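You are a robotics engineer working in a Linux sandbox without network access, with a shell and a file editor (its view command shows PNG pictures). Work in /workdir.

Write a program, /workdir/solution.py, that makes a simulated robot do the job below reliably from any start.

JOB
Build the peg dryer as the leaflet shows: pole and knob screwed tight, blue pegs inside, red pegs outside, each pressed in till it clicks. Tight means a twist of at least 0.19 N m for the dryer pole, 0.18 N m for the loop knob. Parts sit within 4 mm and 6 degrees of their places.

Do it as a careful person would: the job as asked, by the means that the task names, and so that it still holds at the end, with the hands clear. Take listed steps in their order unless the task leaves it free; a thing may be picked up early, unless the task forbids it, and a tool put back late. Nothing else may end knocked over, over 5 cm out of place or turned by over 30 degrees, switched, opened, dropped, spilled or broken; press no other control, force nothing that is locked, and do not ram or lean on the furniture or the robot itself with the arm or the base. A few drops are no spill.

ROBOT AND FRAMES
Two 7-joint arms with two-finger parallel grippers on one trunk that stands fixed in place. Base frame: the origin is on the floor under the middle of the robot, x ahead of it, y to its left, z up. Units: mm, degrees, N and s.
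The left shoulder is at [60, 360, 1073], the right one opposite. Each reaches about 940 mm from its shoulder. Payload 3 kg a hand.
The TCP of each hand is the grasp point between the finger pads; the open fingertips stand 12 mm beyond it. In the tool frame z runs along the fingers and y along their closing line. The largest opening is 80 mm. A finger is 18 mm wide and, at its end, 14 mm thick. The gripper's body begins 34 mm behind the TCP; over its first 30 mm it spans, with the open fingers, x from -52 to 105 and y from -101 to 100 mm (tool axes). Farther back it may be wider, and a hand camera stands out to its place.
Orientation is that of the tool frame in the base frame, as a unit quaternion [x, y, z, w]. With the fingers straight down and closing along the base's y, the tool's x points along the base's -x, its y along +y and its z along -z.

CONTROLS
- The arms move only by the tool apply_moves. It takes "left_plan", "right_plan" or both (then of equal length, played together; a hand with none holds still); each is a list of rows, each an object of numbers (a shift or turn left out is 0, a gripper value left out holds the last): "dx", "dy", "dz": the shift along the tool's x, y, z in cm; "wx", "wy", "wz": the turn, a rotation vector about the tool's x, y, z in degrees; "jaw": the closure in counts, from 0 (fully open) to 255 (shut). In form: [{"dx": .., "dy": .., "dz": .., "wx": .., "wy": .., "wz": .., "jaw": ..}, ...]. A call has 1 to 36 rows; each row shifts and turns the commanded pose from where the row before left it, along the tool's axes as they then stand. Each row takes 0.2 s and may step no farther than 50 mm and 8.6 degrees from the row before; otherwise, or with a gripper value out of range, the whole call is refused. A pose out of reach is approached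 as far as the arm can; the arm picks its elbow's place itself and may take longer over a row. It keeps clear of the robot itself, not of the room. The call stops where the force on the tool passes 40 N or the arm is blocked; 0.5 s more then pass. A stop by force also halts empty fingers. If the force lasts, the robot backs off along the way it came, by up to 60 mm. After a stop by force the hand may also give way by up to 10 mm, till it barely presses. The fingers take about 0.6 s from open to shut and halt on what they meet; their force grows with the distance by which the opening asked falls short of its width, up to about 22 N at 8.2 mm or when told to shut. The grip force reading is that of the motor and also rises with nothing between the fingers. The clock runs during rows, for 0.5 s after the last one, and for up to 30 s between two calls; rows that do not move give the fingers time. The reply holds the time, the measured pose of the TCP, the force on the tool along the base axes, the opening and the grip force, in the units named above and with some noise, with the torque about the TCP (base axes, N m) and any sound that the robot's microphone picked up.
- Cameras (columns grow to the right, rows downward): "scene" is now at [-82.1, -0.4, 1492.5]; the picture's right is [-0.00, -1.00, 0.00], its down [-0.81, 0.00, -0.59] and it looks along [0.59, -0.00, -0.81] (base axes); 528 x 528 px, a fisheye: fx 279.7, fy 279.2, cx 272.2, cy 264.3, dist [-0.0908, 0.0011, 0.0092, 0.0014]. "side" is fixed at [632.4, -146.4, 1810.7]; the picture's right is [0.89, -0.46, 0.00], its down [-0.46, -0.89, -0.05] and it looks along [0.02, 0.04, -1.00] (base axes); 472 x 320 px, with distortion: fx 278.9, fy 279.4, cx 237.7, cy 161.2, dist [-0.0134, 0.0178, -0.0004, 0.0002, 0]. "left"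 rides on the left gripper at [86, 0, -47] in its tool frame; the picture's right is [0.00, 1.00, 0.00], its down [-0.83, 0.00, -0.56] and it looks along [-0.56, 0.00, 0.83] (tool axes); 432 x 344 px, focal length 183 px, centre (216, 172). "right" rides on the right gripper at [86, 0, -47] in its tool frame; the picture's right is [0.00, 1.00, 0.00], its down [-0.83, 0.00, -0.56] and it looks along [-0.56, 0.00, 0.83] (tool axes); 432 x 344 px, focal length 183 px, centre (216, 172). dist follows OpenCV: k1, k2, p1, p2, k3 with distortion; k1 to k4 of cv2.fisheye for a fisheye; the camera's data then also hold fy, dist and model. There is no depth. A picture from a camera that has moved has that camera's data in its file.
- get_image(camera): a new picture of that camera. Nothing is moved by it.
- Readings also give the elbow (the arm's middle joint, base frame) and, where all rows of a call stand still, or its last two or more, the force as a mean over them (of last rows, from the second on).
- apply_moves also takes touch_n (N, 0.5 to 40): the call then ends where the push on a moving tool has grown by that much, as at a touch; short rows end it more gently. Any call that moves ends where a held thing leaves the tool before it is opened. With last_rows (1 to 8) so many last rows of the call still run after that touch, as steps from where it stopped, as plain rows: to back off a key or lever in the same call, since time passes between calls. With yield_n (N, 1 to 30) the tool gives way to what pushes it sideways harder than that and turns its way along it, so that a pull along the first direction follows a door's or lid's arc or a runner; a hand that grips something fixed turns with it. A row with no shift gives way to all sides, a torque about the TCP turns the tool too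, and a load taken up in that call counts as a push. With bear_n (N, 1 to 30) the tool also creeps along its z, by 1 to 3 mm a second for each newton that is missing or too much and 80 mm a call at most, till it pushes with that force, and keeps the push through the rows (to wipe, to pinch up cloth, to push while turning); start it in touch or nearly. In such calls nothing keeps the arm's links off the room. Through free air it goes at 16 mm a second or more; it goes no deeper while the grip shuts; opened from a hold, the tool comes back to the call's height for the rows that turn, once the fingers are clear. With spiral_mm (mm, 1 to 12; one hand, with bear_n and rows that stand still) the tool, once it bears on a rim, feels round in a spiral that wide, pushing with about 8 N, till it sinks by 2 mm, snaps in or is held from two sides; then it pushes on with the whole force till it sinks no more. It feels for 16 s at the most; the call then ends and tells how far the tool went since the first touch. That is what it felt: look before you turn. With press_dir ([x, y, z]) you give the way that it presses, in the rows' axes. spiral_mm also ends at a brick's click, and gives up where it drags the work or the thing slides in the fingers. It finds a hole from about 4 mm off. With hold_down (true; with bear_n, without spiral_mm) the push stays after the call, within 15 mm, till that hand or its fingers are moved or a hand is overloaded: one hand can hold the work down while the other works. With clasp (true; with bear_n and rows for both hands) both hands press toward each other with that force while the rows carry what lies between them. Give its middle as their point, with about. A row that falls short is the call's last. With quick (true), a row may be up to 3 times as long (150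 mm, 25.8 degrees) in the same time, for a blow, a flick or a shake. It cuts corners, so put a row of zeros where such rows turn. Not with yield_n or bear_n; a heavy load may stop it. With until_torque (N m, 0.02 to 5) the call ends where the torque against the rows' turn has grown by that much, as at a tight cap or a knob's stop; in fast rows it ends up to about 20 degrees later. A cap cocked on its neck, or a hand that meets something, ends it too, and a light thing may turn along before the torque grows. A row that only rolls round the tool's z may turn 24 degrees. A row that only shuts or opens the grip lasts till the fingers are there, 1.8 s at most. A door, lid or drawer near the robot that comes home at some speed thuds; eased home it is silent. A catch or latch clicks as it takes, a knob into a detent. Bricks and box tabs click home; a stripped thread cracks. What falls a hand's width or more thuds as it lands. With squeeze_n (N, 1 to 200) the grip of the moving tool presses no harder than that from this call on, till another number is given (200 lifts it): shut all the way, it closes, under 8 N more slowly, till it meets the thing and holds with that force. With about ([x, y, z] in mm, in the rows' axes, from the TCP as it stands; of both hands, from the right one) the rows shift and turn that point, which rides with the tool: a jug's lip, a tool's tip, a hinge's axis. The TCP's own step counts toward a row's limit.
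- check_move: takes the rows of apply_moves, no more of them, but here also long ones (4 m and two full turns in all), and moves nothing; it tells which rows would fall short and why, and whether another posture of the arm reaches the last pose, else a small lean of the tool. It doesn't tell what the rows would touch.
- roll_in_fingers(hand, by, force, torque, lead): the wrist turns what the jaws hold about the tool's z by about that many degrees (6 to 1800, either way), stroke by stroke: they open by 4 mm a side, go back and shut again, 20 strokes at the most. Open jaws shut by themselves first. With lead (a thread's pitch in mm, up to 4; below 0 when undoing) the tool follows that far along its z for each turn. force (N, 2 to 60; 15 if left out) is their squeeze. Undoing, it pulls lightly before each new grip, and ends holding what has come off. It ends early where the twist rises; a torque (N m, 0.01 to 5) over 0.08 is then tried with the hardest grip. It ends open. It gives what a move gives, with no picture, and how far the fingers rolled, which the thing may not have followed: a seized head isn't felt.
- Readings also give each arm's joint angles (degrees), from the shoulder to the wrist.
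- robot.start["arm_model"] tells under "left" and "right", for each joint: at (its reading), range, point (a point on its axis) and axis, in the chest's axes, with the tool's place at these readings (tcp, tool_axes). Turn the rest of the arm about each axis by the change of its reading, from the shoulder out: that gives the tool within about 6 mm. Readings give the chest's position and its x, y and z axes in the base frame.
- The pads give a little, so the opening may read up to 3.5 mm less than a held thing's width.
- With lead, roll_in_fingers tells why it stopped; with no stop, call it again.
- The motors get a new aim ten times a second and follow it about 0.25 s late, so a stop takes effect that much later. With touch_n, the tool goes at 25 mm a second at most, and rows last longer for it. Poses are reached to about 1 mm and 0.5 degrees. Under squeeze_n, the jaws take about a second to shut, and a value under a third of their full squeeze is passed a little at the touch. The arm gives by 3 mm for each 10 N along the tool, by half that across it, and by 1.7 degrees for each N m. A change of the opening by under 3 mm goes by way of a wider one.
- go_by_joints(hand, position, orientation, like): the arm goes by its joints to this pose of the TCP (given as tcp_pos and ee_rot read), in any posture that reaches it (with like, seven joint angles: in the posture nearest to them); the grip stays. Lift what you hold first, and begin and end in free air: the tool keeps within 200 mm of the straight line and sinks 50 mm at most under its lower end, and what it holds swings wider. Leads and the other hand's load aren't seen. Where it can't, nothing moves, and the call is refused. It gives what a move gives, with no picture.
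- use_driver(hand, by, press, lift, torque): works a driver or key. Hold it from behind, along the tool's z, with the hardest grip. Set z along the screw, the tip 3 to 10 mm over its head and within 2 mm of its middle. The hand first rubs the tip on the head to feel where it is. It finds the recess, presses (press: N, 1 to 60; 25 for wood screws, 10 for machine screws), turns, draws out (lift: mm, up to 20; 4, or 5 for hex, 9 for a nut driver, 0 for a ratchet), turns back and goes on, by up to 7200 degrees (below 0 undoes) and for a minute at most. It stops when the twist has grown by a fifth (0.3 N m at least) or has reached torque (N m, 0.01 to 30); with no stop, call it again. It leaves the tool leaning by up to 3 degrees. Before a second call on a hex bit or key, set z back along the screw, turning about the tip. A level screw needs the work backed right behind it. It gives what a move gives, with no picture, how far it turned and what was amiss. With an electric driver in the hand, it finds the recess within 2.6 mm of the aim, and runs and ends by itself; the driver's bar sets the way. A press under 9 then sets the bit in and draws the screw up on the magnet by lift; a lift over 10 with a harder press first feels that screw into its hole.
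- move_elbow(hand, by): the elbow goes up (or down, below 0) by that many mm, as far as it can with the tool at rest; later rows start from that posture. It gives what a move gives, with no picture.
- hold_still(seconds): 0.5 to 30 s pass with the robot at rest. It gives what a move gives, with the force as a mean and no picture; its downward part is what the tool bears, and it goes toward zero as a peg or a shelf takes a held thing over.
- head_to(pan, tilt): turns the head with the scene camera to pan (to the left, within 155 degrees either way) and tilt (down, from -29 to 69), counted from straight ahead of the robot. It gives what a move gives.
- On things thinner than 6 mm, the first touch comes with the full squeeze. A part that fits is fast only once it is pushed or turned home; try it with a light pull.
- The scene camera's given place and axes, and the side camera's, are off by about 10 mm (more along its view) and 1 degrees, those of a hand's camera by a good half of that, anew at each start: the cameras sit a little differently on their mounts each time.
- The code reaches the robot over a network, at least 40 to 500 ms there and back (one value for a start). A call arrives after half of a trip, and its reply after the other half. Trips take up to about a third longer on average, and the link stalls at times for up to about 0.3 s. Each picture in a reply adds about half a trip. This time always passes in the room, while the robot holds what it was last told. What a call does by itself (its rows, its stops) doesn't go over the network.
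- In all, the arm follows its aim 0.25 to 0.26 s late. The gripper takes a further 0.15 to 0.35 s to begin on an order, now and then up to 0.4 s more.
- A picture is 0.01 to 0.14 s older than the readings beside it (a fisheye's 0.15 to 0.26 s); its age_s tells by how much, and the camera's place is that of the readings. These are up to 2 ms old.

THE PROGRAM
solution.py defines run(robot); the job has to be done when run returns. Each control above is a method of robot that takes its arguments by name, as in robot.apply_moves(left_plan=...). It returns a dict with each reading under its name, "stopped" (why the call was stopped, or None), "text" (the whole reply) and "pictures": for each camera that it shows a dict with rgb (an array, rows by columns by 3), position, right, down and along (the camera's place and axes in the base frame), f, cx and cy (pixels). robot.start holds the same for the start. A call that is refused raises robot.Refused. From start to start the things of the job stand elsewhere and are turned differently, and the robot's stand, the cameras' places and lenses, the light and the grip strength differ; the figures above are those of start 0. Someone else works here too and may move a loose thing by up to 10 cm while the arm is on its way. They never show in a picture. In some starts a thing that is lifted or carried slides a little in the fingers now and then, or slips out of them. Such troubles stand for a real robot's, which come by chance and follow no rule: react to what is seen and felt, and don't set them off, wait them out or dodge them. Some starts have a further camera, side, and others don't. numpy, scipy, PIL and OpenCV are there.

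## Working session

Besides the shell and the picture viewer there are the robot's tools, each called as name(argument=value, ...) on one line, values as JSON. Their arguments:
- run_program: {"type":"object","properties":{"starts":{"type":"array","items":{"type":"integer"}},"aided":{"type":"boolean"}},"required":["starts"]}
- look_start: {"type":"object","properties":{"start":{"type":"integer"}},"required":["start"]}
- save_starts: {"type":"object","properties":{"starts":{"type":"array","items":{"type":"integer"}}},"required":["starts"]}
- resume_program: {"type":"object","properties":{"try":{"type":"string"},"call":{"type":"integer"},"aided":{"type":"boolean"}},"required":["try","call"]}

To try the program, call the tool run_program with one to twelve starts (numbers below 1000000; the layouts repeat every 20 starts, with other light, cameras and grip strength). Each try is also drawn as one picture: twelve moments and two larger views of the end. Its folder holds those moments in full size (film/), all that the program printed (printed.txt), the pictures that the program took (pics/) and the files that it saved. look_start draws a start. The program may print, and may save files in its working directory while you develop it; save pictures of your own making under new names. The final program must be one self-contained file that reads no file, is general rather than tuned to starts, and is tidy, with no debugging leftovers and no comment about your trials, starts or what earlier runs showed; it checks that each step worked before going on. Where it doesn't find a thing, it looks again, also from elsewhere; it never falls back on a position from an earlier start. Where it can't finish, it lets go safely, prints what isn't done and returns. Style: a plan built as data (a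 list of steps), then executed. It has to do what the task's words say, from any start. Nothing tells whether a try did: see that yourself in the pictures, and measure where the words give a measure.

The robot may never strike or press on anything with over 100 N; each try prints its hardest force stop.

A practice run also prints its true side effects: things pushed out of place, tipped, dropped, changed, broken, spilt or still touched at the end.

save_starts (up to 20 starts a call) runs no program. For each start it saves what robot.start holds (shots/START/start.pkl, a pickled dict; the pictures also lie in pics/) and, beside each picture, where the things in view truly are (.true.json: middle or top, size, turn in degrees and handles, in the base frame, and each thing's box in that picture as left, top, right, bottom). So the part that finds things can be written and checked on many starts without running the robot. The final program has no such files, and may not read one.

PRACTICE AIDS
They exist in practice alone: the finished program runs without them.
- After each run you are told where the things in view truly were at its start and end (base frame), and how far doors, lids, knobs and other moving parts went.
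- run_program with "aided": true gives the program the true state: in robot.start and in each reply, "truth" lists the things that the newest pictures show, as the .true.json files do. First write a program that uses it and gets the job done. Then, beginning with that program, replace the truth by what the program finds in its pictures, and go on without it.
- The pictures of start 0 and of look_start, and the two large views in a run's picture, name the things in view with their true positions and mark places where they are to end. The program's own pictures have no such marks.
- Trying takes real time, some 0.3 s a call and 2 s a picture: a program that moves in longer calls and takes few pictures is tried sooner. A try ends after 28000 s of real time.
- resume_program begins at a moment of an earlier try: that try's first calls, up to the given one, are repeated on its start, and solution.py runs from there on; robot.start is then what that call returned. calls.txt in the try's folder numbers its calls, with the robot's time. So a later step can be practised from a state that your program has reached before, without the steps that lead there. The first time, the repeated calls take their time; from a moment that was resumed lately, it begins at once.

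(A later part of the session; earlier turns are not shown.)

View /workdir/runs/039_start131/film.png

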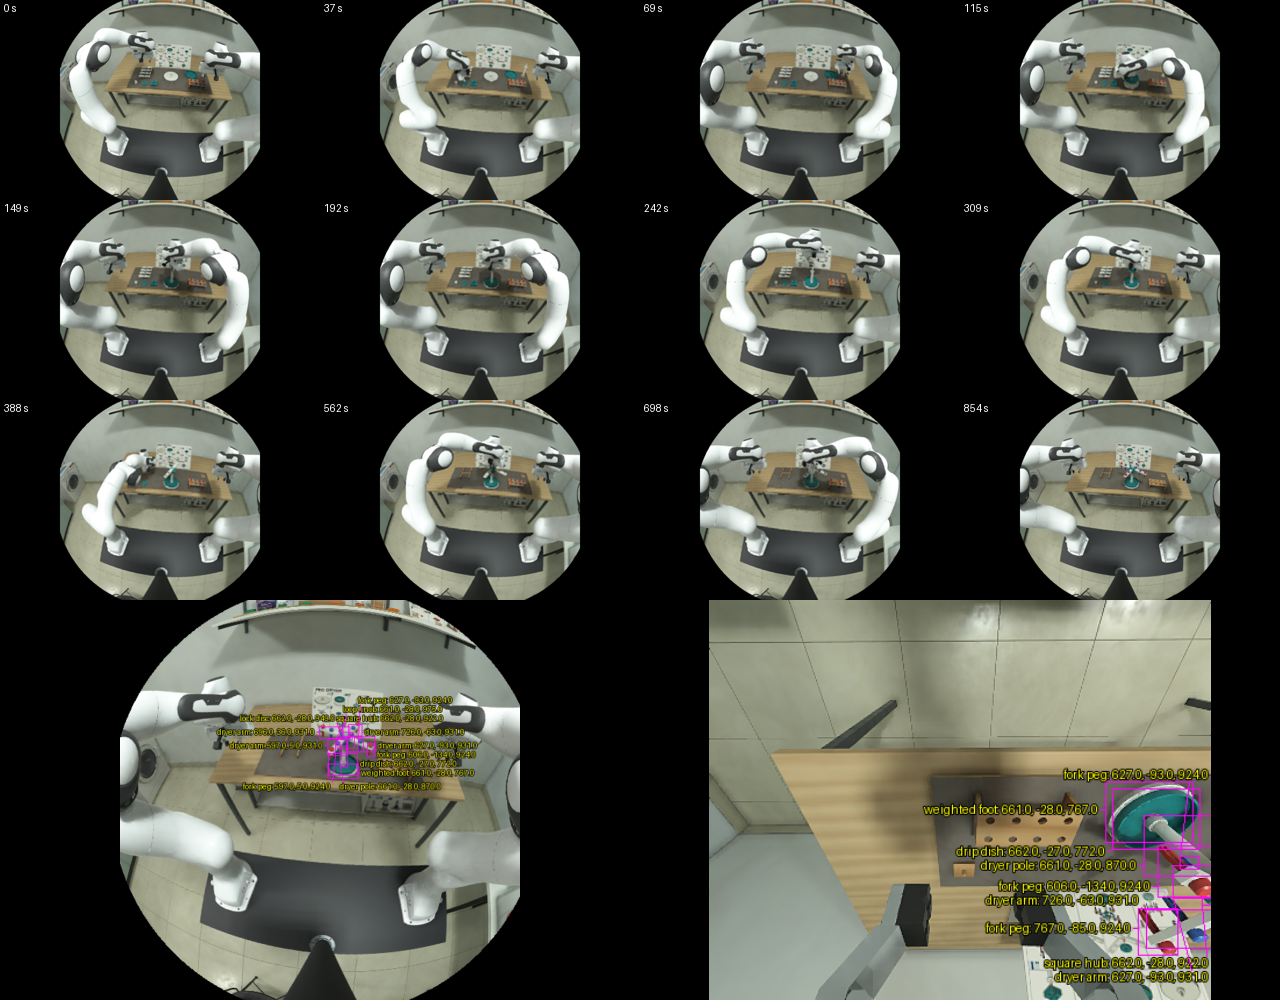

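run_program(starts=[132,133,134,135,136,137,138,139,140,141,142,143])

```text
start 132: the program ran to its end; ended at 827 s after 345 calls; force stops 0; side effects: none; picture: runs/040_start132/film.png
truly, at the start (base frame, mm): weighted foot middle [756.0, -34.0, 767.0], turned -90.0 degrees; drip dish middle [817.0, -258.0, 758.0], turned -90.0 degrees; square hub middle [625.0, 131.0, 760.0], turned -90.0 degrees; lock disc middle [625.0, 226.0, 753.0], turned -90.0 degrees; dryer arm middle [712.0, 246.0, 766.0], turned -90.0 degrees; dryer arm middle [764.0, 246.0, 766.0], turned -90.0 degrees; dryer arm middle [816.0, 247.0, 766.0], turned -90.0 degrees; dryer arm middle [868.0, 247.0, 766.0], turned -90.0 degrees; dryer pole middle [828.0, -408.0, 855.0], turned -90.0 degrees; loop knob middle [625.0, 316.0, 770.0], turned -90.0 degrees; fork peg middle [620.0, -367.0, 790.0], turned -90.0 degrees; fork peg middle [665.0, -366.0, 790.0], turned -90.0 degrees; fork peg middle [619.0, -277.0, 790.0], turned -90.0 degrees; fork peg middle [664.0, -231.0, 790.0], turned -90.0 degrees; fork peg middle [620.0, -322.0, 790.0], turned -90.0 degrees; fork peg middle [665.0, -321.0, 790.0], turned -90.0 degrees
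truly, at the end (base frame, mm): weighted foot middle [662.0, -32.0, 767.0], turned -90.0 degrees; drip dish middle [662.0, -32.0, 772.0], turned -90.0 degrees; square hub middle [662.0, -32.0, 922.0], turned -118.0 degrees; lock disc middle [661.0, -32.0, 949.0], turned -96.0 degrees; dryer arm middle [727.0, -66.0, 931.0], turned -28.0 degrees; dryer arm middle [597.0, 3.0, 930.0], turned 152.0 degrees; dryer arm middle [696.0, 33.0, 931.0], turned 62.0 degrees; dryer arm middle [628.0, -96.0, 930.0], turned -118.0 degrees; dryer pole middle [662.0, -32.0, 870.0], turned -40.0 degrees; loop knob middle [662.0, -32.0, 975.0], turned 65.0 degrees; fork peg middle [628.0, -96.0, 924.0], turned -88.0 degrees; fork peg middle [607.0, -137.0, 924.0], turned -88.0 degrees; fork peg middle [597.0, 3.0, 924.0], turned -102.0 degrees; fork peg middle [767.0, -88.0, 924.0], turned -73.0 degrees; fork peg middle [696.0, 33.0, 924.0], turned -132.0 degrees; fork peg middle [718.0, 73.0, 924.0], turned -89.0 degrees
done: move the hands aside
done: find the parts on the left
done: find the parts on the right
done: look for parts that are still missing
done: stand the foot within reach
done: lay the dish on the foot
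done: start the pole on its thread
done: screw the pole down
done: tighten the pole
done: measure the pole
done: put the hub on
done: put arm 1 in
done: put arm 2 in
done: put arm 3 in
done: put arm 4 in
done: lay the disc on
done: start the knob on its thread
done: screw the knob down
done: tighten the knob
done: measure the arms
done: press in the blue peg on arm 1
done: press in the blue peg on arm 2
done: press in the blue peg on arm 3
done: press in the blue peg on arm 4
done: press in the red peg on arm 1
done: press in the red peg on arm 2
done: press in the red peg on arm 3
done: press in the red peg on arm 4
done: take the hands away

start 133: the program ran to its end; ended at 811 s after 340 calls; force stops 0; side effects: none; picture: runs/040_start133/film.png
truly, at the start (base frame, mm): weighted foot middle [755.0, -24.0, 767.0], turned -91.0 degrees; drip dish middle [813.0, -249.0, 758.0], turned -91.0 degrees; square hub middle [627.0, 143.0, 760.0], turned -91.0 degrees; lock disc middle [628.0, 238.0, 753.0], turned -91.0 degrees; dryer arm middle [716.0, 257.0, 766.0], turned -91.0 degrees; dryer arm middle [768.0, 256.0, 766.0], turned -91.0 degrees; dryer arm middle [820.0, 256.0, 766.0], turned -91.0 degrees; dryer arm middle [872.0, 255.0, 766.0], turned -91.0 degrees; dryer pole middle [821.0, -399.0, 855.0], turned -91.0 degrees; loop knob middle [629.0, 328.0, 770.0], turned -91.0 degrees; fork peg middle [614.0, -354.0, 790.0], turned -91.0 degrees; fork peg middle [659.0, -355.0, 790.0], turned -91.0 degrees; fork peg middle [615.0, -264.0, 790.0], turned -91.0 degrees; fork peg middle [660.0, -220.0, 790.0], turned -91.0 degrees; fork peg middle [614.0, -309.0, 790.0], turned -91.0 degrees; fork peg middle [659.0, -310.0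, 790.0], turned -91.0 degrees
truly, at the end (base frame, mm): weighted foot middle [660.0, -37.0, 767.0], turned -96.0 degrees; drip dish middle [661.0, -38.0, 772.0], turned -95.0 degrees; square hub middle [660.0, -38.0, 922.0], turned -117.0 degrees; lock disc middle [660.0, -38.0, 949.0], turned -97.0 degrees; dryer arm middle [725.0, -71.0, 931.0], turned -27.0 degrees; dryer arm middle [594.0, -5.0, 931.0], turned 153.0 degrees; dryer arm middle [693.0, 27.0, 931.0], turned 63.0 degrees; dryer arm middle [627.0, -103.0, 930.0], turned -117.0 degrees; dryer pole middle [660.0, -37.0, 870.0], turned -62.0 degrees; loop knob middle [660.0, -37.0, 975.0], turned 6.0 degrees; fork peg middle [627.0, -103.0, 924.0], turned -117.0 degrees; fork peg middle [607.0, -145.0, 924.0], turned -88.0 degrees; fork peg middle [594.0, -5.0, 924.0], turned -117.0 degrees; fork peg middle [766.0, -91.0, 924.0], turned -87.0 degrees; fork peg middle [693.0, 27.0, 924.0], turned -118.0 degrees; fork peg middle [714.0, 68.0, 924.0], turned -119.0 degrees
done: move the hands aside
done: find the parts on the left
done: find the parts on the right
done: look for parts that are still missing
done: stand the foot within reach
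done: lay the dish on the foot
done: start the pole on its thread
done: screw the pole down
done: tighten the pole
done: measure the pole
done: put the hub on
done: put arm 1 in
done: put arm 2 in
done: put arm 3 in
done: put arm 4 in
done: lay the disc on
done: start the knob on its thread
done: screw the knob down
done: tighten the knob
done: measure the arms
done: press in the blue peg on arm 1
done: press in the blue peg on arm 2
done: press in the blue peg on arm 3
done: press in the blue peg on arm 4
done: press in the red peg on arm 1
done: press in the red peg on arm 2
done: press in the red peg on arm 3
done: press in the red peg on arm 4
done: take the hands away

start 134: the program ran to its end; ended at 907 s after 373 calls; force stops 0; side effects: none; picture: runs/040_start134/film.png
truly, at the start (base frame, mm): weighted foot middle [766.0, -34.0, 767.0], turned -89.0 degrees; drip dish middle [830.0, -258.0, 758.0], turned -89.0 degrees; square hub middle [634.0, 129.0, 760.0], turned -89.0 degrees; lock disc middle [632.0, 224.0, 753.0], turned -89.0 degrees; dryer arm middle [719.0, 245.0, 766.0], turned -89.0 degrees; dryer arm middle [771.0, 246.0, 766.0], turned -89.0 degrees; dryer arm middle [823.0, 247.0, 766.0], turned -89.0 degrees; dryer arm middle [875.0, 248.0, 766.0], turned -89.0 degrees; dryer pole middle [843.0, -408.0, 855.0], turned -89.0 degrees; loop knob middle [631.0, 314.0, 770.0], turned -89.0 degrees; fork peg middle [634.0, -369.0, 790.0], turned -89.0 degrees; fork peg middle [679.0, -368.0, 790.0], turned -89.0 degrees; fork peg middle [633.0, -279.0, 790.0], turned -89.0 degrees; fork peg middle [677.0, -233.0, 790.0], turned -89.0 degrees; fork peg middle [634.0, -324.0, 790.0], turned -89.0 degrees;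 fork peg middle [679.0, -323.0, 790.0], turned -89.0 degrees
truly, at the end (base frame, mm): weighted foot middle [659.0, -34.0, 767.0], turned -93.0 degrees; drip dish middle [660.0, -33.0, 772.0], turned -91.0 degrees; square hub middle [660.0, -33.0, 922.0], turned -120.0 degrees; lock disc middle [659.0, -34.0, 949.0], turned -96.0 degrees; dryer arm middle [723.0, -71.0, 931.0], turned -31.0 degrees; dryer arm middle [596.0, 4.0, 931.0], turned 150.0 degrees; dryer arm middle [695.0, 30.0, 931.0], turned 61.0 degrees; dryer arm middle [623.0, -97.0, 930.0], turned -120.0 degrees; dryer pole middle [659.0, -34.0, 870.0], turned -28.0 degrees; loop knob middle [659.0, -34.0, 975.0], turned 8.0 degrees; fork peg middle [623.0, -97.0, 924.0], turned -119.0 degrees; fork peg middle [601.0, -137.0, 924.0], turned -65.0 degrees; fork peg middle [596.0, 4.0, 924.0], turned -107.0 degrees; fork peg middle [762.0, -94.0, 924.0], turned -92.0 degrees; fork peg middle [695.0, 30.0, 924.0], turned -119.0 degrees; fork peg middle [718.0, 71.0, 924.0], turned -102.0 degrees
done: move the hands aside
done: find the parts on the left
done: find the parts on the right
done: look for parts that are still missing
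done: stand the foot within reach
lay the dish on the foot: the dish is no longer where it was
done: lay the dish on the foot
done: start the pole on its thread
done: screw the pole down
done: tighten the pole
done: measure the pole
done: put the hub on
done: put arm 1 in
done: put arm 2 in
done: put arm 3 in
done: put arm 4 in
done: lay the disc on
done: start the knob on its thread
done: screw the knob down
done: tighten the knob
done: measure the arms
done: press in the blue peg on arm 1
done: press in the blue peg on arm 2
done: press in the blue peg on arm 3
done: press in the blue peg on arm 4
done: press in the red peg on arm 1
done: press in the red peg on arm 2
done: press in the red peg on arm 3
done: press in the red peg on arm 4
done: take the hands away

start 135: the program ran to its end; ended at 854 s after 345 calls; force stops 0; side effects: none; picture: runs/040_start135/film.png
truly, at the start (base frame, mm): weighted foot middle [753.0, -31.0, 767.0], turned -89.0 degrees; drip dish middle [817.0, -254.0, 758.0], turned -89.0 degrees; square hub middle [620.0, 132.0, 760.0], turned -89.0 degrees; lock disc middle [618.0, 227.0, 753.0], turned -89.0 degrees; dryer arm middle [705.0, 249.0, 766.0], turned -89.0 degrees; dryer arm middle [757.0, 250.0, 766.0], turned -89.0 degrees; dryer arm middle [809.0, 251.0, 766.0], turned -89.0 degrees; dryer arm middle [860.0, 252.0, 766.0], turned -89.0 degrees; dryer pole middle [830.0, -404.0, 855.0], turned -89.0 degrees; loop knob middle [616.0, 317.0, 770.0], turned -89.0 degrees; fork peg middle [622.0, -366.0, 790.0], turned -89.0 degrees; fork peg middle [667.0, -365.0, 790.0], turned -89.0 degrees; fork peg middle [620.0, -276.0, 790.0], turned -89.0 degrees; fork peg middle [664.0, -230.0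, 790.0], turned -89.0 degrees; fork peg middle [621.0, -321.0, 790.0], turned -89.0 degrees; fork peg middle [666.0, -320.0, 790.0], turned -89.0 degrees
truly, at the end (base frame, mm): weighted foot middle [661.0, -30.0, 767.0], turned -90.0 degrees; drip dish middle [662.0, -31.0, 772.0], turned -88.0 degrees; square hub middle [662.0, -31.0, 922.0], turned -113.0 degrees; lock disc middle [661.0, -31.0, 949.0], turned -95.0 degrees; dryer arm middle [729.0, -60.0, 931.0], turned -23.0 degrees; dryer arm middle [595.0, -2.0, 931.0], turned 157.0 degrees; dryer arm middle [692.0, 36.0, 930.0], turned 66.0 degrees; dryer arm middle [633.0, -99.0, 931.0], turned -113.0 degrees; dryer pole middle [661.0, -30.0, 870.0], turned -54.0 degrees; loop knob middle [662.0, -30.0, 975.0], turned 4.0 degrees; fork peg middle [633.0, -99.0, 924.0], turned -112.0 degrees; fork peg middle [615.0, -141.0, 924.0], turned -82.0 degrees; fork peg middle [595.0, -2.0, 924.0], turned -98.0 degrees; fork peg middle [772.0, -77.0, 924.0], turned -82.0 degrees; fork peg middle [692.0, 36.0, 924.0], turned -113.0 degrees; fork peg middle [711.0, 78.0, 924.0], turned -113.0 degrees
done: move the hands aside
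done: find the parts on the left
done: find the parts on the right
done: look for parts that are still missing
done: stand the foot within reach
done: lay the dish on the foot
done: start the pole on its thread
done: screw the pole down
done: tighten the pole
done: measure the pole
done: put the hub on
done: put arm 1 in
done: put arm 2 in
done: put arm 3 in
done: put arm 4 in
done: lay the disc on
done: start the knob on its thread
done: screw the knob down
done: tighten the knob
done: measure the arms
done: press in the blue peg on arm 1
done: press in the blue peg on arm 2
done: press in the blue peg on arm 3
done: press in the blue peg on arm 4
done: press in the red peg on arm 1
done: press in the red peg on arm 2
done: press in the red peg on arm 3
done: press in the red peg on arm 4
done: take the hands away

start 136: the program ran to its end; ended at 973 s after 404 calls; force stops 0; side effects: none; picture: runs/040_start136/film.png
truly, at the start (base frame, mm): weighted foot middle [761.0, -37.0, 767.0], turned -90.0 degrees; drip dish middle [823.0, -262.0, 758.0], turned -90.0 degrees; square hub middle [630.0, 127.0, 760.0], turned -90.0 degrees; lock disc middle [629.0, 222.0, 753.0], turned -90.0 degrees; dryer arm middle [716.0, 242.0, 766.0], turned -90.0 degrees; dryer arm middle [768.0, 243.0, 766.0], turned -90.0 degrees; dryer arm middle [820.0, 243.0, 766.0], turned -90.0 degrees; dryer arm middle [872.0, 243.0, 766.0], turned -90.0 degrees; dryer pole middle [834.0, -412.0, 855.0], turned -90.0 degrees; loop knob middle [628.0, 311.0, 770.0], turned -90.0 degrees; fork peg middle [626.0, -371.0, 790.0], turned -90.0 degrees; fork peg middle [671.0, -371.0, 790.0], turned -90.0 degrees; fork peg middle [625.0, -281.0, 790.0], turned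 -90.0 degrees; fork peg middle [670.0, -236.0, 790.0], turned -90.0 degrees; fork peg middle [626.0, -326.0, 790.0], turned -90.0 degrees; fork peg middle [671.0, -326.0, 790.0], turned -90.0 degrees
truly, at the end (base frame, mm): weighted foot middle [658.0, -30.0, 767.0], turned -99.0 degrees; drip dish middle [658.0, -30.0, 772.0], turned -97.0 degrees; square hub middle [658.0, -30.0, 922.0], turned -116.0 degrees; lock disc middle [658.0, -30.0, 949.0], turned -89.0 degrees; dryer arm middle [724.0, -63.0, 931.0], turned -26.0 degrees; dryer arm middle [593.0, 2.0, 931.0], turned 154.0 degrees; dryer arm middle [691.0, 35.0, 931.0], turned 64.0 degrees; dryer arm middle [626.0, -96.0, 931.0], turned -116.0 degrees; dryer pole middle [658.0, -30.0, 870.0], turned -32.0 degrees; loop knob middle [658.0, -30.0, 975.0], turned 6.0 degrees; fork peg middle [626.0, -96.0, 924.0], turned -116.0 degrees; fork peg middle [605.0, -137.0, 924.0], turned -86.0 degrees; fork peg middle [593.0, 2.0, 924.0], turned -115.0 degrees; fork peg middle [766.0, -83.0, 924.0], turned -86.0 degrees; fork peg middle [691.0, 35.0, 924.0], turned -115.0 degrees; fork peg middle [711.0, 77.0, 924.0], turned -116.0 degrees
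done: move the hands aside
done: find the parts on the left
done: find the parts on the right
done: look for parts that are still missing
done: stand the foot within reach
lay the dish on the foot: the dish is no longer where it was
done: lay the dish on the foot
done: start the pole on its thread
done: screw the pole down
done: tighten the pole
done: measure the pole
put the hub on: the part slipped out of the fingers
done: put the hub on
done: put arm 1 in
done: put arm 2 in
done: put arm 3 in
done: put arm 4 in
done: lay the disc on
done: start the knob on its thread
done: screw the knob down
done: tighten the knob
done: measure the arms
done: press in the blue peg on arm 1
done: press in the blue peg on arm 2
done: press in the blue peg on arm 3
done: press in the blue peg on arm 4
done: press in the red peg on arm 1
done: press in the red peg on arm 2
done: press in the red peg on arm 3
done: press in the red peg on arm 4
done: take the hands away

start 137: the program ran to its end; ended at 1030 s after 381 calls; force stops 0; side effects: none; picture: runs/040_start137/film.png
truly, at the start (base frame, mm): weighted foot middle [756.0, -28.0, 767.0], turned -91.0 degrees; drip dish middle [812.0, -255.0, 758.0], turned -91.0 degrees; square hub middle [630.0, 139.0, 760.0], turned -91.0 degrees; lock disc middle [632.0, 234.0, 753.0], turned -91.0 degrees; dryer arm middle [719.0, 252.0, 766.0], turned -91.0 degrees; dryer arm middle [771.0, 251.0, 766.0], turned -91.0 degrees; dryer arm middle [823.0, 250.0, 766.0], turned -91.0 degrees; dryer arm middle [875.0, 249.0, 766.0], turned -91.0 degrees; dryer pole middle [819.0, -405.0, 855.0], turned -91.0 degrees; loop knob middle [634.0, 324.0, 770.0], turned -91.0 degrees; fork peg middle [612.0,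 -358.0, 790.0], turned -91.0 degrees; fork peg middle [657.0, -359.0, 790.0], turned -91.0 degrees; fork peg middle [614.0, -268.0, 790.0], turned -91.0 degrees; fork peg middle [660.0, -224.0, 790.0], turned -91.0 degrees; fork peg middle [613.0, -313.0, 790.0], turned -91.0 degrees; fork peg middle [658.0, -314.0, 790.0], turned -91.0 degrees
truly, at the end (base frame, mm): weighted foot middle [665.0, -33.0, 767.0], turned -98.0 degrees; drip dish middle [666.0, -33.0, 772.0], turned -98.0 degrees; square hub middle [666.0, -33.0, 922.0], turned -118.0 degrees; lock disc middle [666.0, -34.0, 949.0], turned -99.0 degrees; dryer arm middle [731.0, -68.0, 931.0], turned -28.0 degrees; dryer arm middle [602.0, 2.0, 931.0], turned 151.0 degrees; dryer arm middle [701.0, 31.0, 931.0], turned 62.0 degrees; dryer arm middle [633.0, -99.0, 931.0], turned -117.0 degrees; dryer pole middle [665.0, -33.0, 870.0], turned -64.0 degrees; loop knob middle [665.0, -33.0, 975.0], turned 50.0 degrees; fork peg middle [633.0, -99.0, 924.0], turned -103.0 degrees; fork peg middle [613.0, -140.0, 924.0], turned -89.0 degrees; fork peg middle [602.0, 1.0, 924.0], turned -105.0 degrees; fork peg middle [771.0, -90.0, 924.0], turned -75.0 degrees; fork peg middle [701.0, 31.0, 924.0], turned -134.0 degrees; fork peg middle [722.0, 72.0, 924.0], turned -135.0 degrees
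done: move the hands aside
done: find the parts on the left
done: find the parts on the right
done: look for parts that are still missing
done: stand the foot within reach
done: lay the dish on the foot
done: start the pole on its thread
done: screw the pole down
done: tighten the pole
done: measure the pole
done: put the hub on
done: put arm 1 in
done: put arm 2 in
done: put arm 3 in
done: put arm 4 in
done: lay the disc on
done: start the knob on its thread
done: screw the knob down
done: tighten the knob
done: measure the arms
done: press in the blue peg on arm 1
done: press in the blue peg on arm 2
done: press in the blue peg on arm 3
done: press in the blue peg on arm 4
done: press in the red peg on arm 1
press in the red peg on arm 2: the red peg does not go into its place
done: press in the red peg on arm 2
done: press in the red peg on arm 3
done: press in the red peg on arm 4
done: take the hands away

start 138: the program ran to its end; ended at 808 s after 348 calls; force stops 0; side effects: none; picture: runs/040_start138/film.png
truly, at the start (base frame, mm): weighted foot middle [758.0, -20.0, 767.0], turned -89.0 degrees; drip dish middle [821.0, -244.0, 758.0], turned -89.0 degrees; square hub middle [625.0, 143.0, 760.0], turned -89.0 degrees; lock disc middle [624.0, 238.0, 753.0], turned -89.0 degrees; dryer arm middle [711.0, 259.0, 766.0], turned -89.0 degrees; dryer arm middle [763.0, 260.0, 766.0], turned -89.0 degrees; dryer arm middle [815.0, 261.0, 766.0], turned -89.0 degrees; dryer arm middle [867.0, 262.0, 766.0], turned -89.0 degrees; dryer pole middle [834.0, -394.0, 855.0], turned -89.0 degrees; loop knob middle [622.0, 328.0, 770.0], turned -89.0 degrees; fork peg middle [625.0, -355.0, 790.0], turned -89.0 degrees; fork peg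 middle [670.0, -354.0, 790.0], turned -89.0 degrees; fork peg middle [624.0, -265.0, 790.0], turned -89.0 degrees; fork peg middle [668.0, -219.0, 790.0], turned -89.0 degrees; fork peg middle [625.0, -310.0, 790.0], turned -89.0 degrees; fork peg middle [670.0, -309.0, 790.0], turned -89.0 degrees
truly, at the end (base frame, mm): weighted foot middle [655.0, -32.0, 767.0], turned -102.0 degrees; drip dish middle [655.0, -32.0, 772.0], turned -100.0 degrees; square hub middle [655.0, -33.0, 922.0], turned -119.0 degrees; lock disc middle [655.0, -32.0, 949.0], turned -96.0 degrees; dryer arm middle [719.0, -68.0, 931.0], turned -29.0 degrees; dryer arm middle [591.0, 3.0, 931.0], turned 151.0 degrees; dryer arm middle [691.0, 32.0, 930.0], turned 61.0 degrees; dryer arm middle [620.0, -97.0, 931.0], turned -119.0 degrees; dryer pole middle [655.0, -32.0, 870.0], turned -65.0 degrees; loop knob middle [655.0, -32.0, 975.0], turned 68.0 degrees; fork peg middle [620.0, -97.0, 924.0], turned -88.0 degrees; fork peg middle [597.0, -137.0, 924.0], turned -88.0 degrees; fork peg middle [591.0, 3.0, 924.0], turned -103.0 degrees; fork peg middle [759.0, -91.0, 924.0], turned -74.0 degrees; fork peg middle [691.0, 32.0, 924.0], turned -133.0 degrees; fork peg middle [713.0, 72.0, 924.0], turned -40.0 degrees
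done: move the hands aside
done: find the parts on the left
done: find the parts on the right
done: look for parts that are still missing
done: stand the foot within reach
done: lay the dish on the foot
done: start the pole on its thread
done: screw the pole down
done: tighten the pole
done: measure the pole
done: put the hub on
done: put arm 1 in
done: put arm 2 in
done: put arm 3 in
done: put arm 4 in
done: lay the disc on
done: start the knob on its thread
done: screw the knob down
done: tighten the knob
done: measure the arms
done: press in the blue peg on arm 1
done: press in the blue peg on arm 2
done: press in the blue peg on arm 3
done: press in the blue peg on arm 4
done: press in the red peg on arm 1
done: press in the red peg on arm 2
done: press in the red peg on arm 3
done: press in the red peg on arm 4
done: take the hands away

start 139: the program ran to its end; ended at 869 s after 346 calls; force stops 0; side effects: none; picture: runs/040_start139/film.png
truly, at the start (base frame, mm): weighted foot middle [759.0, -36.0, 767.0], turned -89.0 degrees; drip dish middle [823.0, -260.0, 758.0], turned -89.0 degrees; square hub middle [626.0, 127.0, 760.0], turned -89.0 degrees; lock disc middle [624.0, 221.0, 753.0], turned -89.0 degrees; dryer arm middle [710.0, 243.0, 766.0], turned -89.0 degrees; dryer arm middle [762.0, 244.0, 766.0], turned -89.0 degrees; dryer arm middle [814.0, 245.0, 766.0], turned -89.0 degrees; dryer arm middle [866.0, 246.0, 766.0], turned -89.0 degrees; dryer pole middle [836.0, -409.0, 855.0], turned -89.0 degrees; loop knob middle [622.0, 311.0, 770.0], turned -89.0 degrees; fork peg middle [628.0, -371.0, 790.0], turned -89.0 degrees; fork peg middle [673.0, -370.0, 790.0], turned -89.0 degrees; fork peg middle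 [626.0, -281.0, 790.0], turned -89.0 degrees; fork peg middle [670.0, -235.0, 790.0], turned -89.0 degrees; fork peg middle [627.0, -326.0, 790.0], turned -89.0 degrees; fork peg middle [672.0, -325.0, 790.0], turned -89.0 degrees
truly, at the end (base frame, mm): weighted foot middle [658.0, -41.0, 767.0], turned -107.0 degrees; drip dish middle [658.0, -40.0, 772.0], turned -106.0 degrees; square hub middle [659.0, -41.0, 922.0], turned -120.0 degrees; lock disc middle [659.0, -41.0, 949.0], turned -98.0 degrees; dryer arm middle [723.0, -77.0, 931.0], turned -30.0 degrees; dryer arm middle [595.0, -5.0, 931.0], turned 151.0 degrees; dryer arm middle [695.0, 23.0, 931.0], turned 60.0 degrees; dryer arm middle [623.0, -104.0, 931.0], turned -120.0 degrees; dryer pole middle [658.0, -41.0, 870.0], turned -42.0 degrees; loop knob middle [658.0, -41.0, 975.0], turned 52.0 degrees; fork peg middle [623.0, -104.0, 924.0], turned -88.0 degrees; fork peg middle [600.0, -144.0, 924.0], turned -89.0 degrees; fork peg middle [595.0, -5.0, 924.0], turned -103.0 degrees; fork peg middle [762.0, -100.0, 924.0], turned -89.0 degrees; fork peg middle [695.0, 23.0, 924.0], turned -134.0 degrees; fork peg middle [718.0, 63.0, 924.0], turned -43.0 degrees
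done: move the hands aside
done: find the parts on the left
done: find the parts on the right
done: look for parts that are still missing
done: stand the foot within reach
done: lay the dish on the foot
done: start the pole on its thread
done: screw the pole down
done: tighten the pole
done: measure the pole
done: put the hub on
done: put arm 1 in
done: put arm 2 in
done: put arm 3 in
done: put arm 4 in
done: lay the disc on
done: start the knob on its thread
done: screw the knob down
done: tighten the knob
done: measure the arms
done: press in the blue peg on arm 1
done: press in the blue peg on arm 2
done: press in the blue peg on arm 3
done: press in the blue peg on arm 4
done: press in the red peg on arm 1
done: press in the red peg on arm 2
done: press in the red peg on arm 3
done: press in the red peg on arm 4
done: take the hands away

start 140: the program ran to its end; ended at 897 s after 347 calls; force stops 0; side effects: none; picture: runs/040_start140/film.png
truly, at the start (base frame, mm): weighted foot middle [765.0, -39.0, 767.0], turned -89.0 degrees; drip dish middle [828.0, -263.0, 758.0], turned -89.0 degrees; square hub middle [633.0, 125.0, 760.0], turned -89.0 degrees; lock disc middle [632.0, 220.0, 753.0], turned -89.0 degrees; dryer arm middle [719.0, 241.0, 766.0], turned -89.0 degrees; dryer arm middle [771.0, 242.0, 766.0], turned -89.0 degrees; dryer arm middle [823.0, 242.0, 766.0], turned -89.0 degrees; dryer arm middle [875.0, 243.0, 766.0], turned -89.0 degrees; dryer pole middle [839.0, -413.0, 855.0], turned -89.0 degrees; loop knob middle [631.0, 310.0, 770.0], turned -89.0 degrees; fork peg middle [631.0, -372.0, 790.0], turned -89.0 degrees; fork peg middle [676.0, -372.0, 790.0], turned -89.0 degrees; fork peg middle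 [630.0, -282.0, 790.0], turned -89.0 degrees; fork peg middle [675.0, -237.0, 790.0], turned -89.0 degrees; fork peg middle [631.0, -327.0, 790.0], turned -89.0 degrees; fork peg middle [676.0, -327.0, 790.0], turned -89.0 degrees
truly, at the end (base frame, mm): weighted foot middle [659.0, -29.0, 767.0], turned -93.0 degrees; drip dish middle [659.0, -29.0, 772.0], turned -91.0 degrees; square hub middle [659.0, -29.0, 922.0], turned -118.0 degrees; lock disc middle [659.0, -29.0, 949.0], turned -98.0 degrees; dryer arm middle [724.0, -64.0, 931.0], turned -28.0 degrees; dryer arm middle [595.0, 6.0, 931.0], turned 151.0 degrees; dryer arm middle [694.0, 35.0, 931.0], turned 62.0 degrees; dryer arm middle [625.0, -94.0, 931.0], turned -118.0 degrees; dryer pole middle [659.0, -29.0, 870.0], turned -27.0 degrees; loop knob middle [659.0, -29.0, 975.0], turned 19.0 degrees; fork peg middle [625.0, -94.0, 924.0], turned -118.0 degrees; fork peg middle [603.0, -135.0, 924.0], turned -88.0 degrees; fork peg middle [595.0, 6.0, 924.0], turned -119.0 degrees; fork peg middle [765.0, -86.0, 924.0], turned -88.0 degrees; fork peg middle [694.0, 35.0, 924.0], turned -117.0 degrees; fork peg middle [716.0, 76.0, 924.0], turned -117.0 degrees
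done: move the hands aside
done: find the parts on the left
done: find the parts on the right
done: look for parts that are still missing
done: stand the foot within reach
done: lay the dish on the foot
done: start the pole on its thread
done: screw the pole down
done: tighten the pole
done: measure the pole
done: put the hub on
done: put arm 1 in
done: put arm 2 in
done: put arm 3 in
done: put arm 4 in
done: lay the disc on
done: start the knob on its thread
done: screw the knob down
done: tighten the knob
done: measure the arms
done: press in the blue peg on arm 1
done: press in the blue peg on arm 2
done: press in the blue peg on arm 3
done: press in the blue peg on arm 4
done: press in the red peg on arm 1
done: press in the red peg on arm 2
done: press in the red peg on arm 3
done: press in the red peg on arm 4
done: take the hands away

start 141: the program ran to its end; ended at 826 s after 347 calls; force stops 0; side effects: none; picture: runs/040_start141/film.png
truly, at the start (base frame, mm): weighted foot middle [758.0, -24.0, 767.0], turned -89.0 degrees; drip dish middle [821.0, -248.0, 758.0], turned -89.0 degrees; square hub middle [625.0, 139.0, 760.0], turned -89.0 degrees; lock disc middle [624.0, 234.0, 753.0], turned -89.0 degrees; dryer arm middle [711.0, 256.0, 766.0], turned -89.0 degrees; dryer arm middle [763.0, 256.0, 766.0], turned -89.0 degrees; dryer arm middle [815.0, 257.0, 766.0], turned -89.0 degrees; dryer arm middle [867.0, 258.0, 766.0], turned -89.0 degrees; dryer pole middle [833.0, -398.0, 855.0], turned -89.0 degrees; loop knob middle [623.0, 324.0, 770.0], turned -89.0 degrees; fork peg middle [625.0, -358.0, 790.0], turned -89.0 degrees; fork peg middle [670.0, -358.0, 790.0], turned -89.0 degrees; fork peg middle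 [624.0, -268.0, 790.0], turned -89.0 degrees; fork peg middle [668.0, -223.0, 790.0], turned -89.0 degrees; fork peg middle [624.0, -313.0, 790.0], turned -89.0 degrees; fork peg middle [669.0, -313.0, 790.0], turned -89.0 degrees
truly, at the end (base frame, mm): weighted foot middle [655.0, -31.0, 767.0], turned -100.0 degrees; drip dish middle [655.0, -31.0, 772.0], turned -98.0 degrees; square hub middle [655.0, -31.0, 922.0], turned -117.0 degrees; lock disc middle [655.0, -31.0, 949.0], turned -97.0 degrees; dryer arm middle [720.0, -65.0, 931.0], turned -27.0 degrees; dryer arm middle [590.0, 3.0, 931.0], turned 152.0 degrees; dryer arm middle [688.0, 34.0, 931.0], turned 63.0 degrees; dryer arm middle [621.0, -96.0, 931.0], turned -117.0 degrees; dryer pole middle [655.0, -31.0, 870.0], turned -63.0 degrees; loop knob middle [655.0, -31.0, 975.0], turned 6.0 degrees; fork peg middle [621.0, -96.0, 924.0], turned -117.0 degrees; fork peg middle [600.0, -137.0, 924.0], turned -87.0 degrees; fork peg middle [590.0, 3.0, 924.0], turned -117.0 degrees; fork peg middle [761.0, -85.0, 924.0], turned -87.0 degrees; fork peg middle [688.0, 34.0, 924.0], turned -117.0 degrees; fork peg middle [709.0, 75.0, 924.0], turned -119.0 degrees
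done: move the hands aside
done: find the parts on the left
done: find the parts on the right
done: look for parts that are still missing
done: stand the foot within reach
done: lay the dish on the foot
done: start the pole on its thread
done: screw the pole down
done: tighten the pole
done: measure the pole
done: put the hub on
done: put arm 1 in
done: put arm 2 in
done: put arm 3 in
done: put arm 4 in
done: lay the disc on
done: start the knob on its thread
done: screw the knob down
done: tighten the knob
done: measure the arms
done: press in the blue peg on arm 1
done: press in the blue peg on arm 2
done: press in the blue peg on arm 3
done: press in the blue peg on arm 4
done: press in the red peg on arm 1
done: press in the red peg on arm 2
done: press in the red peg on arm 3
done: press in the red peg on arm 4
done: take the hands away

start 142: the program ran to its end; ended at 858 s after 346 calls; force stops 0; side effects: none; picture: runs/040_start142/film.png
truly, at the start (base frame, mm): weighted foot middle [742.0, -25.0, 767.0], turned -90.0 degrees; drip dish middle [802.0, -250.0, 758.0], turned -90.0 degrees; square hub middle [613.0, 140.0, 760.0], turned -90.0 degrees; lock disc middle [613.0, 235.0, 753.0], turned -90.0 degrees; dryer arm middle [700.0, 255.0, 766.0], turned -90.0 degrees; dryer arm middle [752.0, 255.0, 766.0], turned -90.0 degrees; dryer arm middle [804.0, 255.0, 766.0], turned -90.0 degrees; dryer arm middle [856.0, 255.0, 766.0], turned -90.0 degrees; dryer pole middle [811.0, -400.0, 855.0], turned -90.0 degrees; loop knob middle [613.0, 325.0, 770.0], turned -90.0 degrees; fork peg middle [604.0, -357.0, 790.0], turned -90.0 degrees; fork peg middle [649.0, -357.0, 790.0], turned -90.0 degrees; fork peg middle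 [604.0, -267.0, 790.0], turned -90.0 degrees; fork peg middle [649.0, -222.0, 790.0], turned -90.0 degrees; fork peg middle [604.0, -312.0, 790.0], turned -90.0 degrees; fork peg middle [649.0, -312.0, 790.0], turned -90.0 degrees
truly, at the end (base frame, mm): weighted foot middle [658.0, -34.0, 767.0], turned -98.0 degrees; drip dish middle [658.0, -35.0, 772.0], turned -97.0 degrees; square hub middle [659.0, -34.0, 922.0], turned -119.0 degrees; lock disc middle [658.0, -34.0, 949.0], turned -97.0 degrees; dryer arm middle [723.0, -69.0, 931.0], turned -29.0 degrees; dryer arm middle [594.0, 1.0, 931.0], turned 151.0 degrees; dryer arm middle [694.0, 30.0, 931.0], turned 62.0 degrees; dryer arm middle [624.0, -99.0, 931.0], turned -119.0 degrees; dryer pole middle [658.0, -34.0, 870.0], turned -60.0 degrees; loop knob middle [658.0, -34.0, 975.0], turned 67.0 degrees; fork peg middle [624.0, -99.0, 924.0], turned -104.0 degrees; fork peg middle [602.0, -139.0, 924.0], turned -88.0 degrees; fork peg middle [594.0, 1.0, 924.0], turned -104.0 degrees; fork peg middle [763.0, -92.0, 924.0], turned -74.0 degrees; fork peg middle [694.0, 30.0, 924.0], turned -133.0 degrees; fork peg middle [715.0, 70.0, 924.0], turned -44.0 degrees
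done: move the hands aside
done: find the parts on the left
done: find the parts on the right
done: look for parts that are still missing
done: stand the foot within reach
done: lay the dish on the foot
done: start the pole on its thread
done: screw the pole down
done: tighten the pole
done: measure the pole
done: put the hub on
done: put arm 1 in
done: put arm 2 in
done: put arm 3 in
done: put arm 4 in
done: lay the disc on
done: start the knob on its thread
done: screw the knob down
done: tighten the knob
done: measure the arms
done: press in the blue peg on arm 1
done: press in the blue peg on arm 2
done: press in the blue peg on arm 3
done: press in the blue peg on arm 4
done: press in the red peg on arm 1
done: press in the red peg on arm 2
done: press in the red peg on arm 3
done: press in the red peg on arm 4
done: take the hands away

start 143: the program ran to its end; ended at 845 s after 342 calls; force stops 0; side effects: none; picture: runs/040_start143/film.png
truly, at the start (base frame, mm): weighted foot middle [750.0, -40.0, 767.0], turned -92.0 degrees; drip dish middle [804.0, -266.0, 758.0], turned -92.0 degrees; square hub middle [625.0, 129.0, 760.0], turned -92.0 degrees; lock disc middle [627.0, 224.0, 753.0], turned -92.0 degrees; dryer arm middle [715.0, 241.0, 766.0], turned -92.0 degrees; dryer arm middle [767.0, 240.0, 766.0], turned -92.0 degrees; dryer arm middle [819.0, 238.0, 766.0], turned -92.0 degrees; dryer arm middle [871.0, 237.0, 766.0], turned -92.0 degrees; dryer pole middle [810.0, -417.0, 855.0], turned -92.0 degrees; loop knob middle [630.0, 314.0, 770.0], turned -92.0 degrees; fork peg middle [604.0, -368.0, 790.0], turned -92.0 degrees; fork peg middle [649.0, -370.0, 790.0], turned -92.0 degrees; fork peg middle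 [606.0, -278.0, 790.0], turned -92.0 degrees; fork peg middle [652.0, -235.0, 790.0], turned -92.0 degrees; fork peg middle [605.0, -323.0, 790.0], turned -92.0 degrees; fork peg middle [650.0, -325.0, 790.0], turned -92.0 degrees
truly, at the end (base frame, mm): weighted foot middle [660.0, -33.0, 767.0], turned -95.0 degrees; drip dish middle [660.0, -32.0, 772.0], turned -95.0 degrees; square hub middle [661.0, -32.0, 922.0], turned -117.0 degrees; lock disc middle [660.0, -33.0, 949.0], turned -98.0 degrees; dryer arm middle [726.0, -66.0, 931.0], turned -28.0 degrees; dryer arm middle [595.0, 1.0, 931.0], turned 153.0 degrees; dryer arm middle [694.0, 33.0, 931.0], turned 63.0 degrees; dryer arm middle [627.0, -98.0, 930.0], turned -117.0 degrees; dryer pole middle [660.0, -33.0, 870.0], turned -43.0 degrees; loop knob middle [660.0, -33.0, 975.0], turned 21.0 degrees; fork peg middle [627.0, -98.0, 924.0], turned -104.0 degrees; fork peg middle [606.0, -139.0, 924.0], turned -89.0 degrees; fork peg middle [595.0, 1.0, 924.0], turned -104.0 degrees; fork peg middle [766.0, -88.0, 924.0], turned -90.0 degrees; fork peg middle [694.0, 33.0, 924.0], turned -104.0 degrees; fork peg middle [715.0, 74.0, 924.0], turned -119.0 degrees
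done: move the hands aside
done: find the parts on the left
done: find the parts on the right
done: look for parts that are still missing
done: stand the foot within reach
done: lay the dish on the foot
done: start the pole on its thread
done: screw the pole down
done: tighten the pole
done: measure the pole
done: put the hub on
done: put arm 1 in
done: put arm 2 in
done: put arm 3 in
done: put arm 4 in
done: lay the disc on
done: start the knob on its thread
done: screw the knob down
done: tighten the knob
done: measure the arms
done: press in the blue peg on arm 1
done: press in the blue peg on arm 2
done: press in the blue peg on arm 3
done: press in the blue peg on arm 4
done: press in the red peg on arm 1
done: press in the red peg on arm 2
done: press in the red peg on arm 3
done: press in the red peg on arm 4
done: take the hands away
```

```bash
cd /workdir; cmp solution.py dev/final_v10.py && echo "solution.py = v10"; cat dev/pics.py; for s in 136 137; do echo "== $s"; ls runs/040_start$s; ls runs/040_start$s/film; ls runs/040_start$s/pics | tail -24 | tr '\n' ' '; echo; done; for s in $(seq 132 143); do echo -n "$s: "; grep -vc '^done' runs/040_start$s/printed.txt; done; tail -75 runs/040_start137/calls.txt | tr '\n' ';'
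```

```text
solution.py = v10
"""pics.py run first last [cols] [scale]: sheet of the pictures of a final-build run"""
import sys,glob,json,cv2,numpy as np
run=sys.argv[1]; a,b=int(sys.argv[2]),int(sys.argv[3]); cols=int(sys.argv[4]) if len(sys.argv)>4 else 4; S=float(sys.argv[5]) if len(sys.argv)>5 else 1
calls=[l.split() for l in open('runs/'+run+'/calls.txt')]; gets=[int(c[0]) for c in calls if c[-1]=='get_image']
m=dict(zip(gets,[p for p in sorted(glob.glob('runs/'+run+'/pics/*.png')) if not p.split('/')[-1].startswith('000')]))
ims=[]
for n,p in m.items():
    if a<=n<=b:
        im=np.ascontiguousarray(cv2.resize(cv2.imread(p),None,fx=S,fy=S,interpolation=cv2.INTER_CUBIC)[::-1,::-1]); d=json.load(open(p[:-3]+'json'))
        cv2.putText(im,'%d %s %s'%(n,p.split('_')[-1][0],[int(x) for x in d['position']]),(4,14),0,.5,(0,255,255),1); ims.append(im)
while len(ims)%cols: ims.append(ims[0]*0)
cv2.imwrite('/tmp/o.png',np.vstack([np.hstack(ims[i:i+cols]) for i in range(0,len(ims),cols)]))
== 136
calls.txt
film
film.png
pics
printed.txt
solution.py
00_0s.png
01_38s.png
02_82s.png
03_109s.png
04_165s.png
05_208s.png
06_296s.png
07_376s.png
08_539s.png
09_670s.png
10_877s.png
11_973s.png
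424_right.json 424_right.png 427_right.json 427_right.png 429_right.json 429_right.png 432_right.json 432_right.png 434_right.json 434_right.png 437_right.json 437_right.png 440_right.json 440_right.png 443_right.json 443_right.png 445_right.json 445_right.png 447_right.json 447_right.png 450_right.json 450_right.png 453_right.json 453_right.png 
== 137
calls.txt
film
film.png
pics
printed.txt
solution.py
00_0s.png
01_60s.png
02_86s.png
03_132s.png
04_167s.png
05_244s.png
06_312s.png
07_433s.png
08_560s.png
09_775s.png
10_906s.png
11_1030s.png
402_right.json 402_right.png 404_right.json 404_right.png 407_right.json 407_right.png 410_right.json 410_right.png 412_right.json 412_right.png 414_right.json 414_right.png 417_right.json 417_right.png 420_right.json 420_right.png 422_right.json 422_right.png 425_right.json 425_right.png 428_right.json 428_right.png 431_right.json 431_right.png 
132: 0
133: 0
134: 1
135: 0
136: 2
137: 1
138: 0
139: 0
140: 0
141: 0
142: 0
143: 0
307 843.5 s apply_moves;308 843.9 s get_image;309 848.1 s apply_moves;310 848.5 s get_image;311 852.0 s apply_moves;312 855.8 s apply_moves;313 856.2 s get_image;314 859.9 s apply_moves;315 862.0 s apply_moves;316 866.9 s apply_moves;317 869.0 s apply_moves;318 871.1 s apply_moves;319 873.2 s apply_moves;320 876.0 s apply_moves;321 878.9 s apply_moves;322 879.4 s get_image;323 882.8 s apply_moves;324 883.3 s get_image;325 887.5 s apply_moves;326 887.9 s get_image;327 891.6 s apply_moves;328 896.0 s apply_moves;329 896.4 s get_image;330 898.7 s apply_moves;331 899.2 s get_image;332 901.6 s apply_moves;333 902.1 s get_image;334 905.9 s apply_moves;335 907.8 s apply_moves;336 909.8 s apply_moves;337 911.8 s apply_moves;338 913.8 s apply_moves;339 915.7 s apply_moves;340 917.7 s apply_moves;341 919.7 s apply_moves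;342 921.7 s apply_moves;343 923.6 s apply_moves;344 925.6 s apply_moves;345 927.6 s apply_moves;346 929.8 s apply_moves;347 931.7 s apply_moves;348 933.9 s apply_moves;349 935.6 s apply_moves;350 938.2 s apply_moves;351 938.6 s get_image;352 943.4 s apply_moves;353 943.8 s get_image;354 948.6 s apply_moves;355 949.1 s get_image;356 954.6 s apply_moves;357 955.0 s get_image;358 962.6 s apply_moves;359 965.2 s apply_moves;360 965.7 s get_image;361 970.2 s apply_moves;362 970.6 s get_image;363 974.6 s apply_moves;364 975.1 s get_image;365 978.7 s apply_moves;366 985.0 s apply_moves;367 985.4 s get_image;368 993.0 s apply_moves;369 995.7 s apply_moves;370 996.1 s get_image;371 1001.0 s apply_moves;372 1001.4 s get_image;373 1005.6 s apply_moves;374 1006.1 s get_image;375 1009.8 s apply_moves;376 1014.0 s apply_moves;377 1014.5 s get_image;378 1022.1 s apply_moves;379 1025.1 s apply_moves;380 1025.6 s get_image;381 1030.0 s apply_moves;
```

View /workdir/runs/040_start137/film.png

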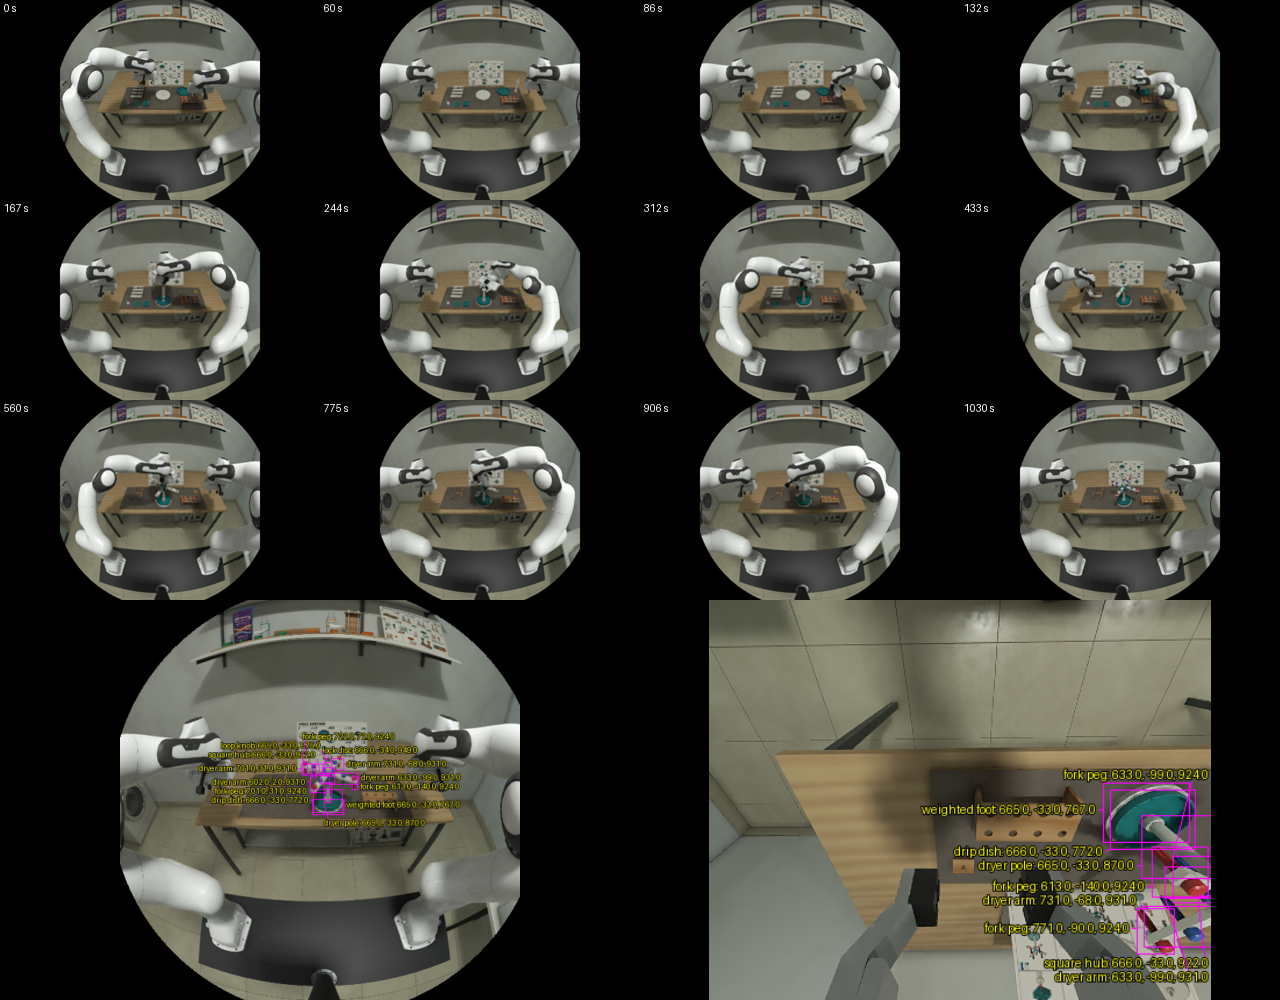

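```bash
cd /workdir; python3 dev/pics.py 040_start137 329 361 4 1.0; cp /tmp/o.png /tmp/p137.png
python3 - <<'EOF'
import glob,cv2,numpy as np
ims=[]
for s in range(132,144):
    p=sorted(glob.glob('/workdir/runs/040_start%d/pics/*_right.png'%s))[-1]
    im=np.ascontiguousarray(cv2.imread(p)[::-1,::-1]); cv2.putText(im,str(s),(4,18),0,.7,(0,255,255),2); ims.append(im)
cv2.imwrite('/tmp/ends.png',np.vstack([np.hstack(ims[i:i+4]) for i in range(0,12,4)]))
EOF
```

```text
(no output)
```

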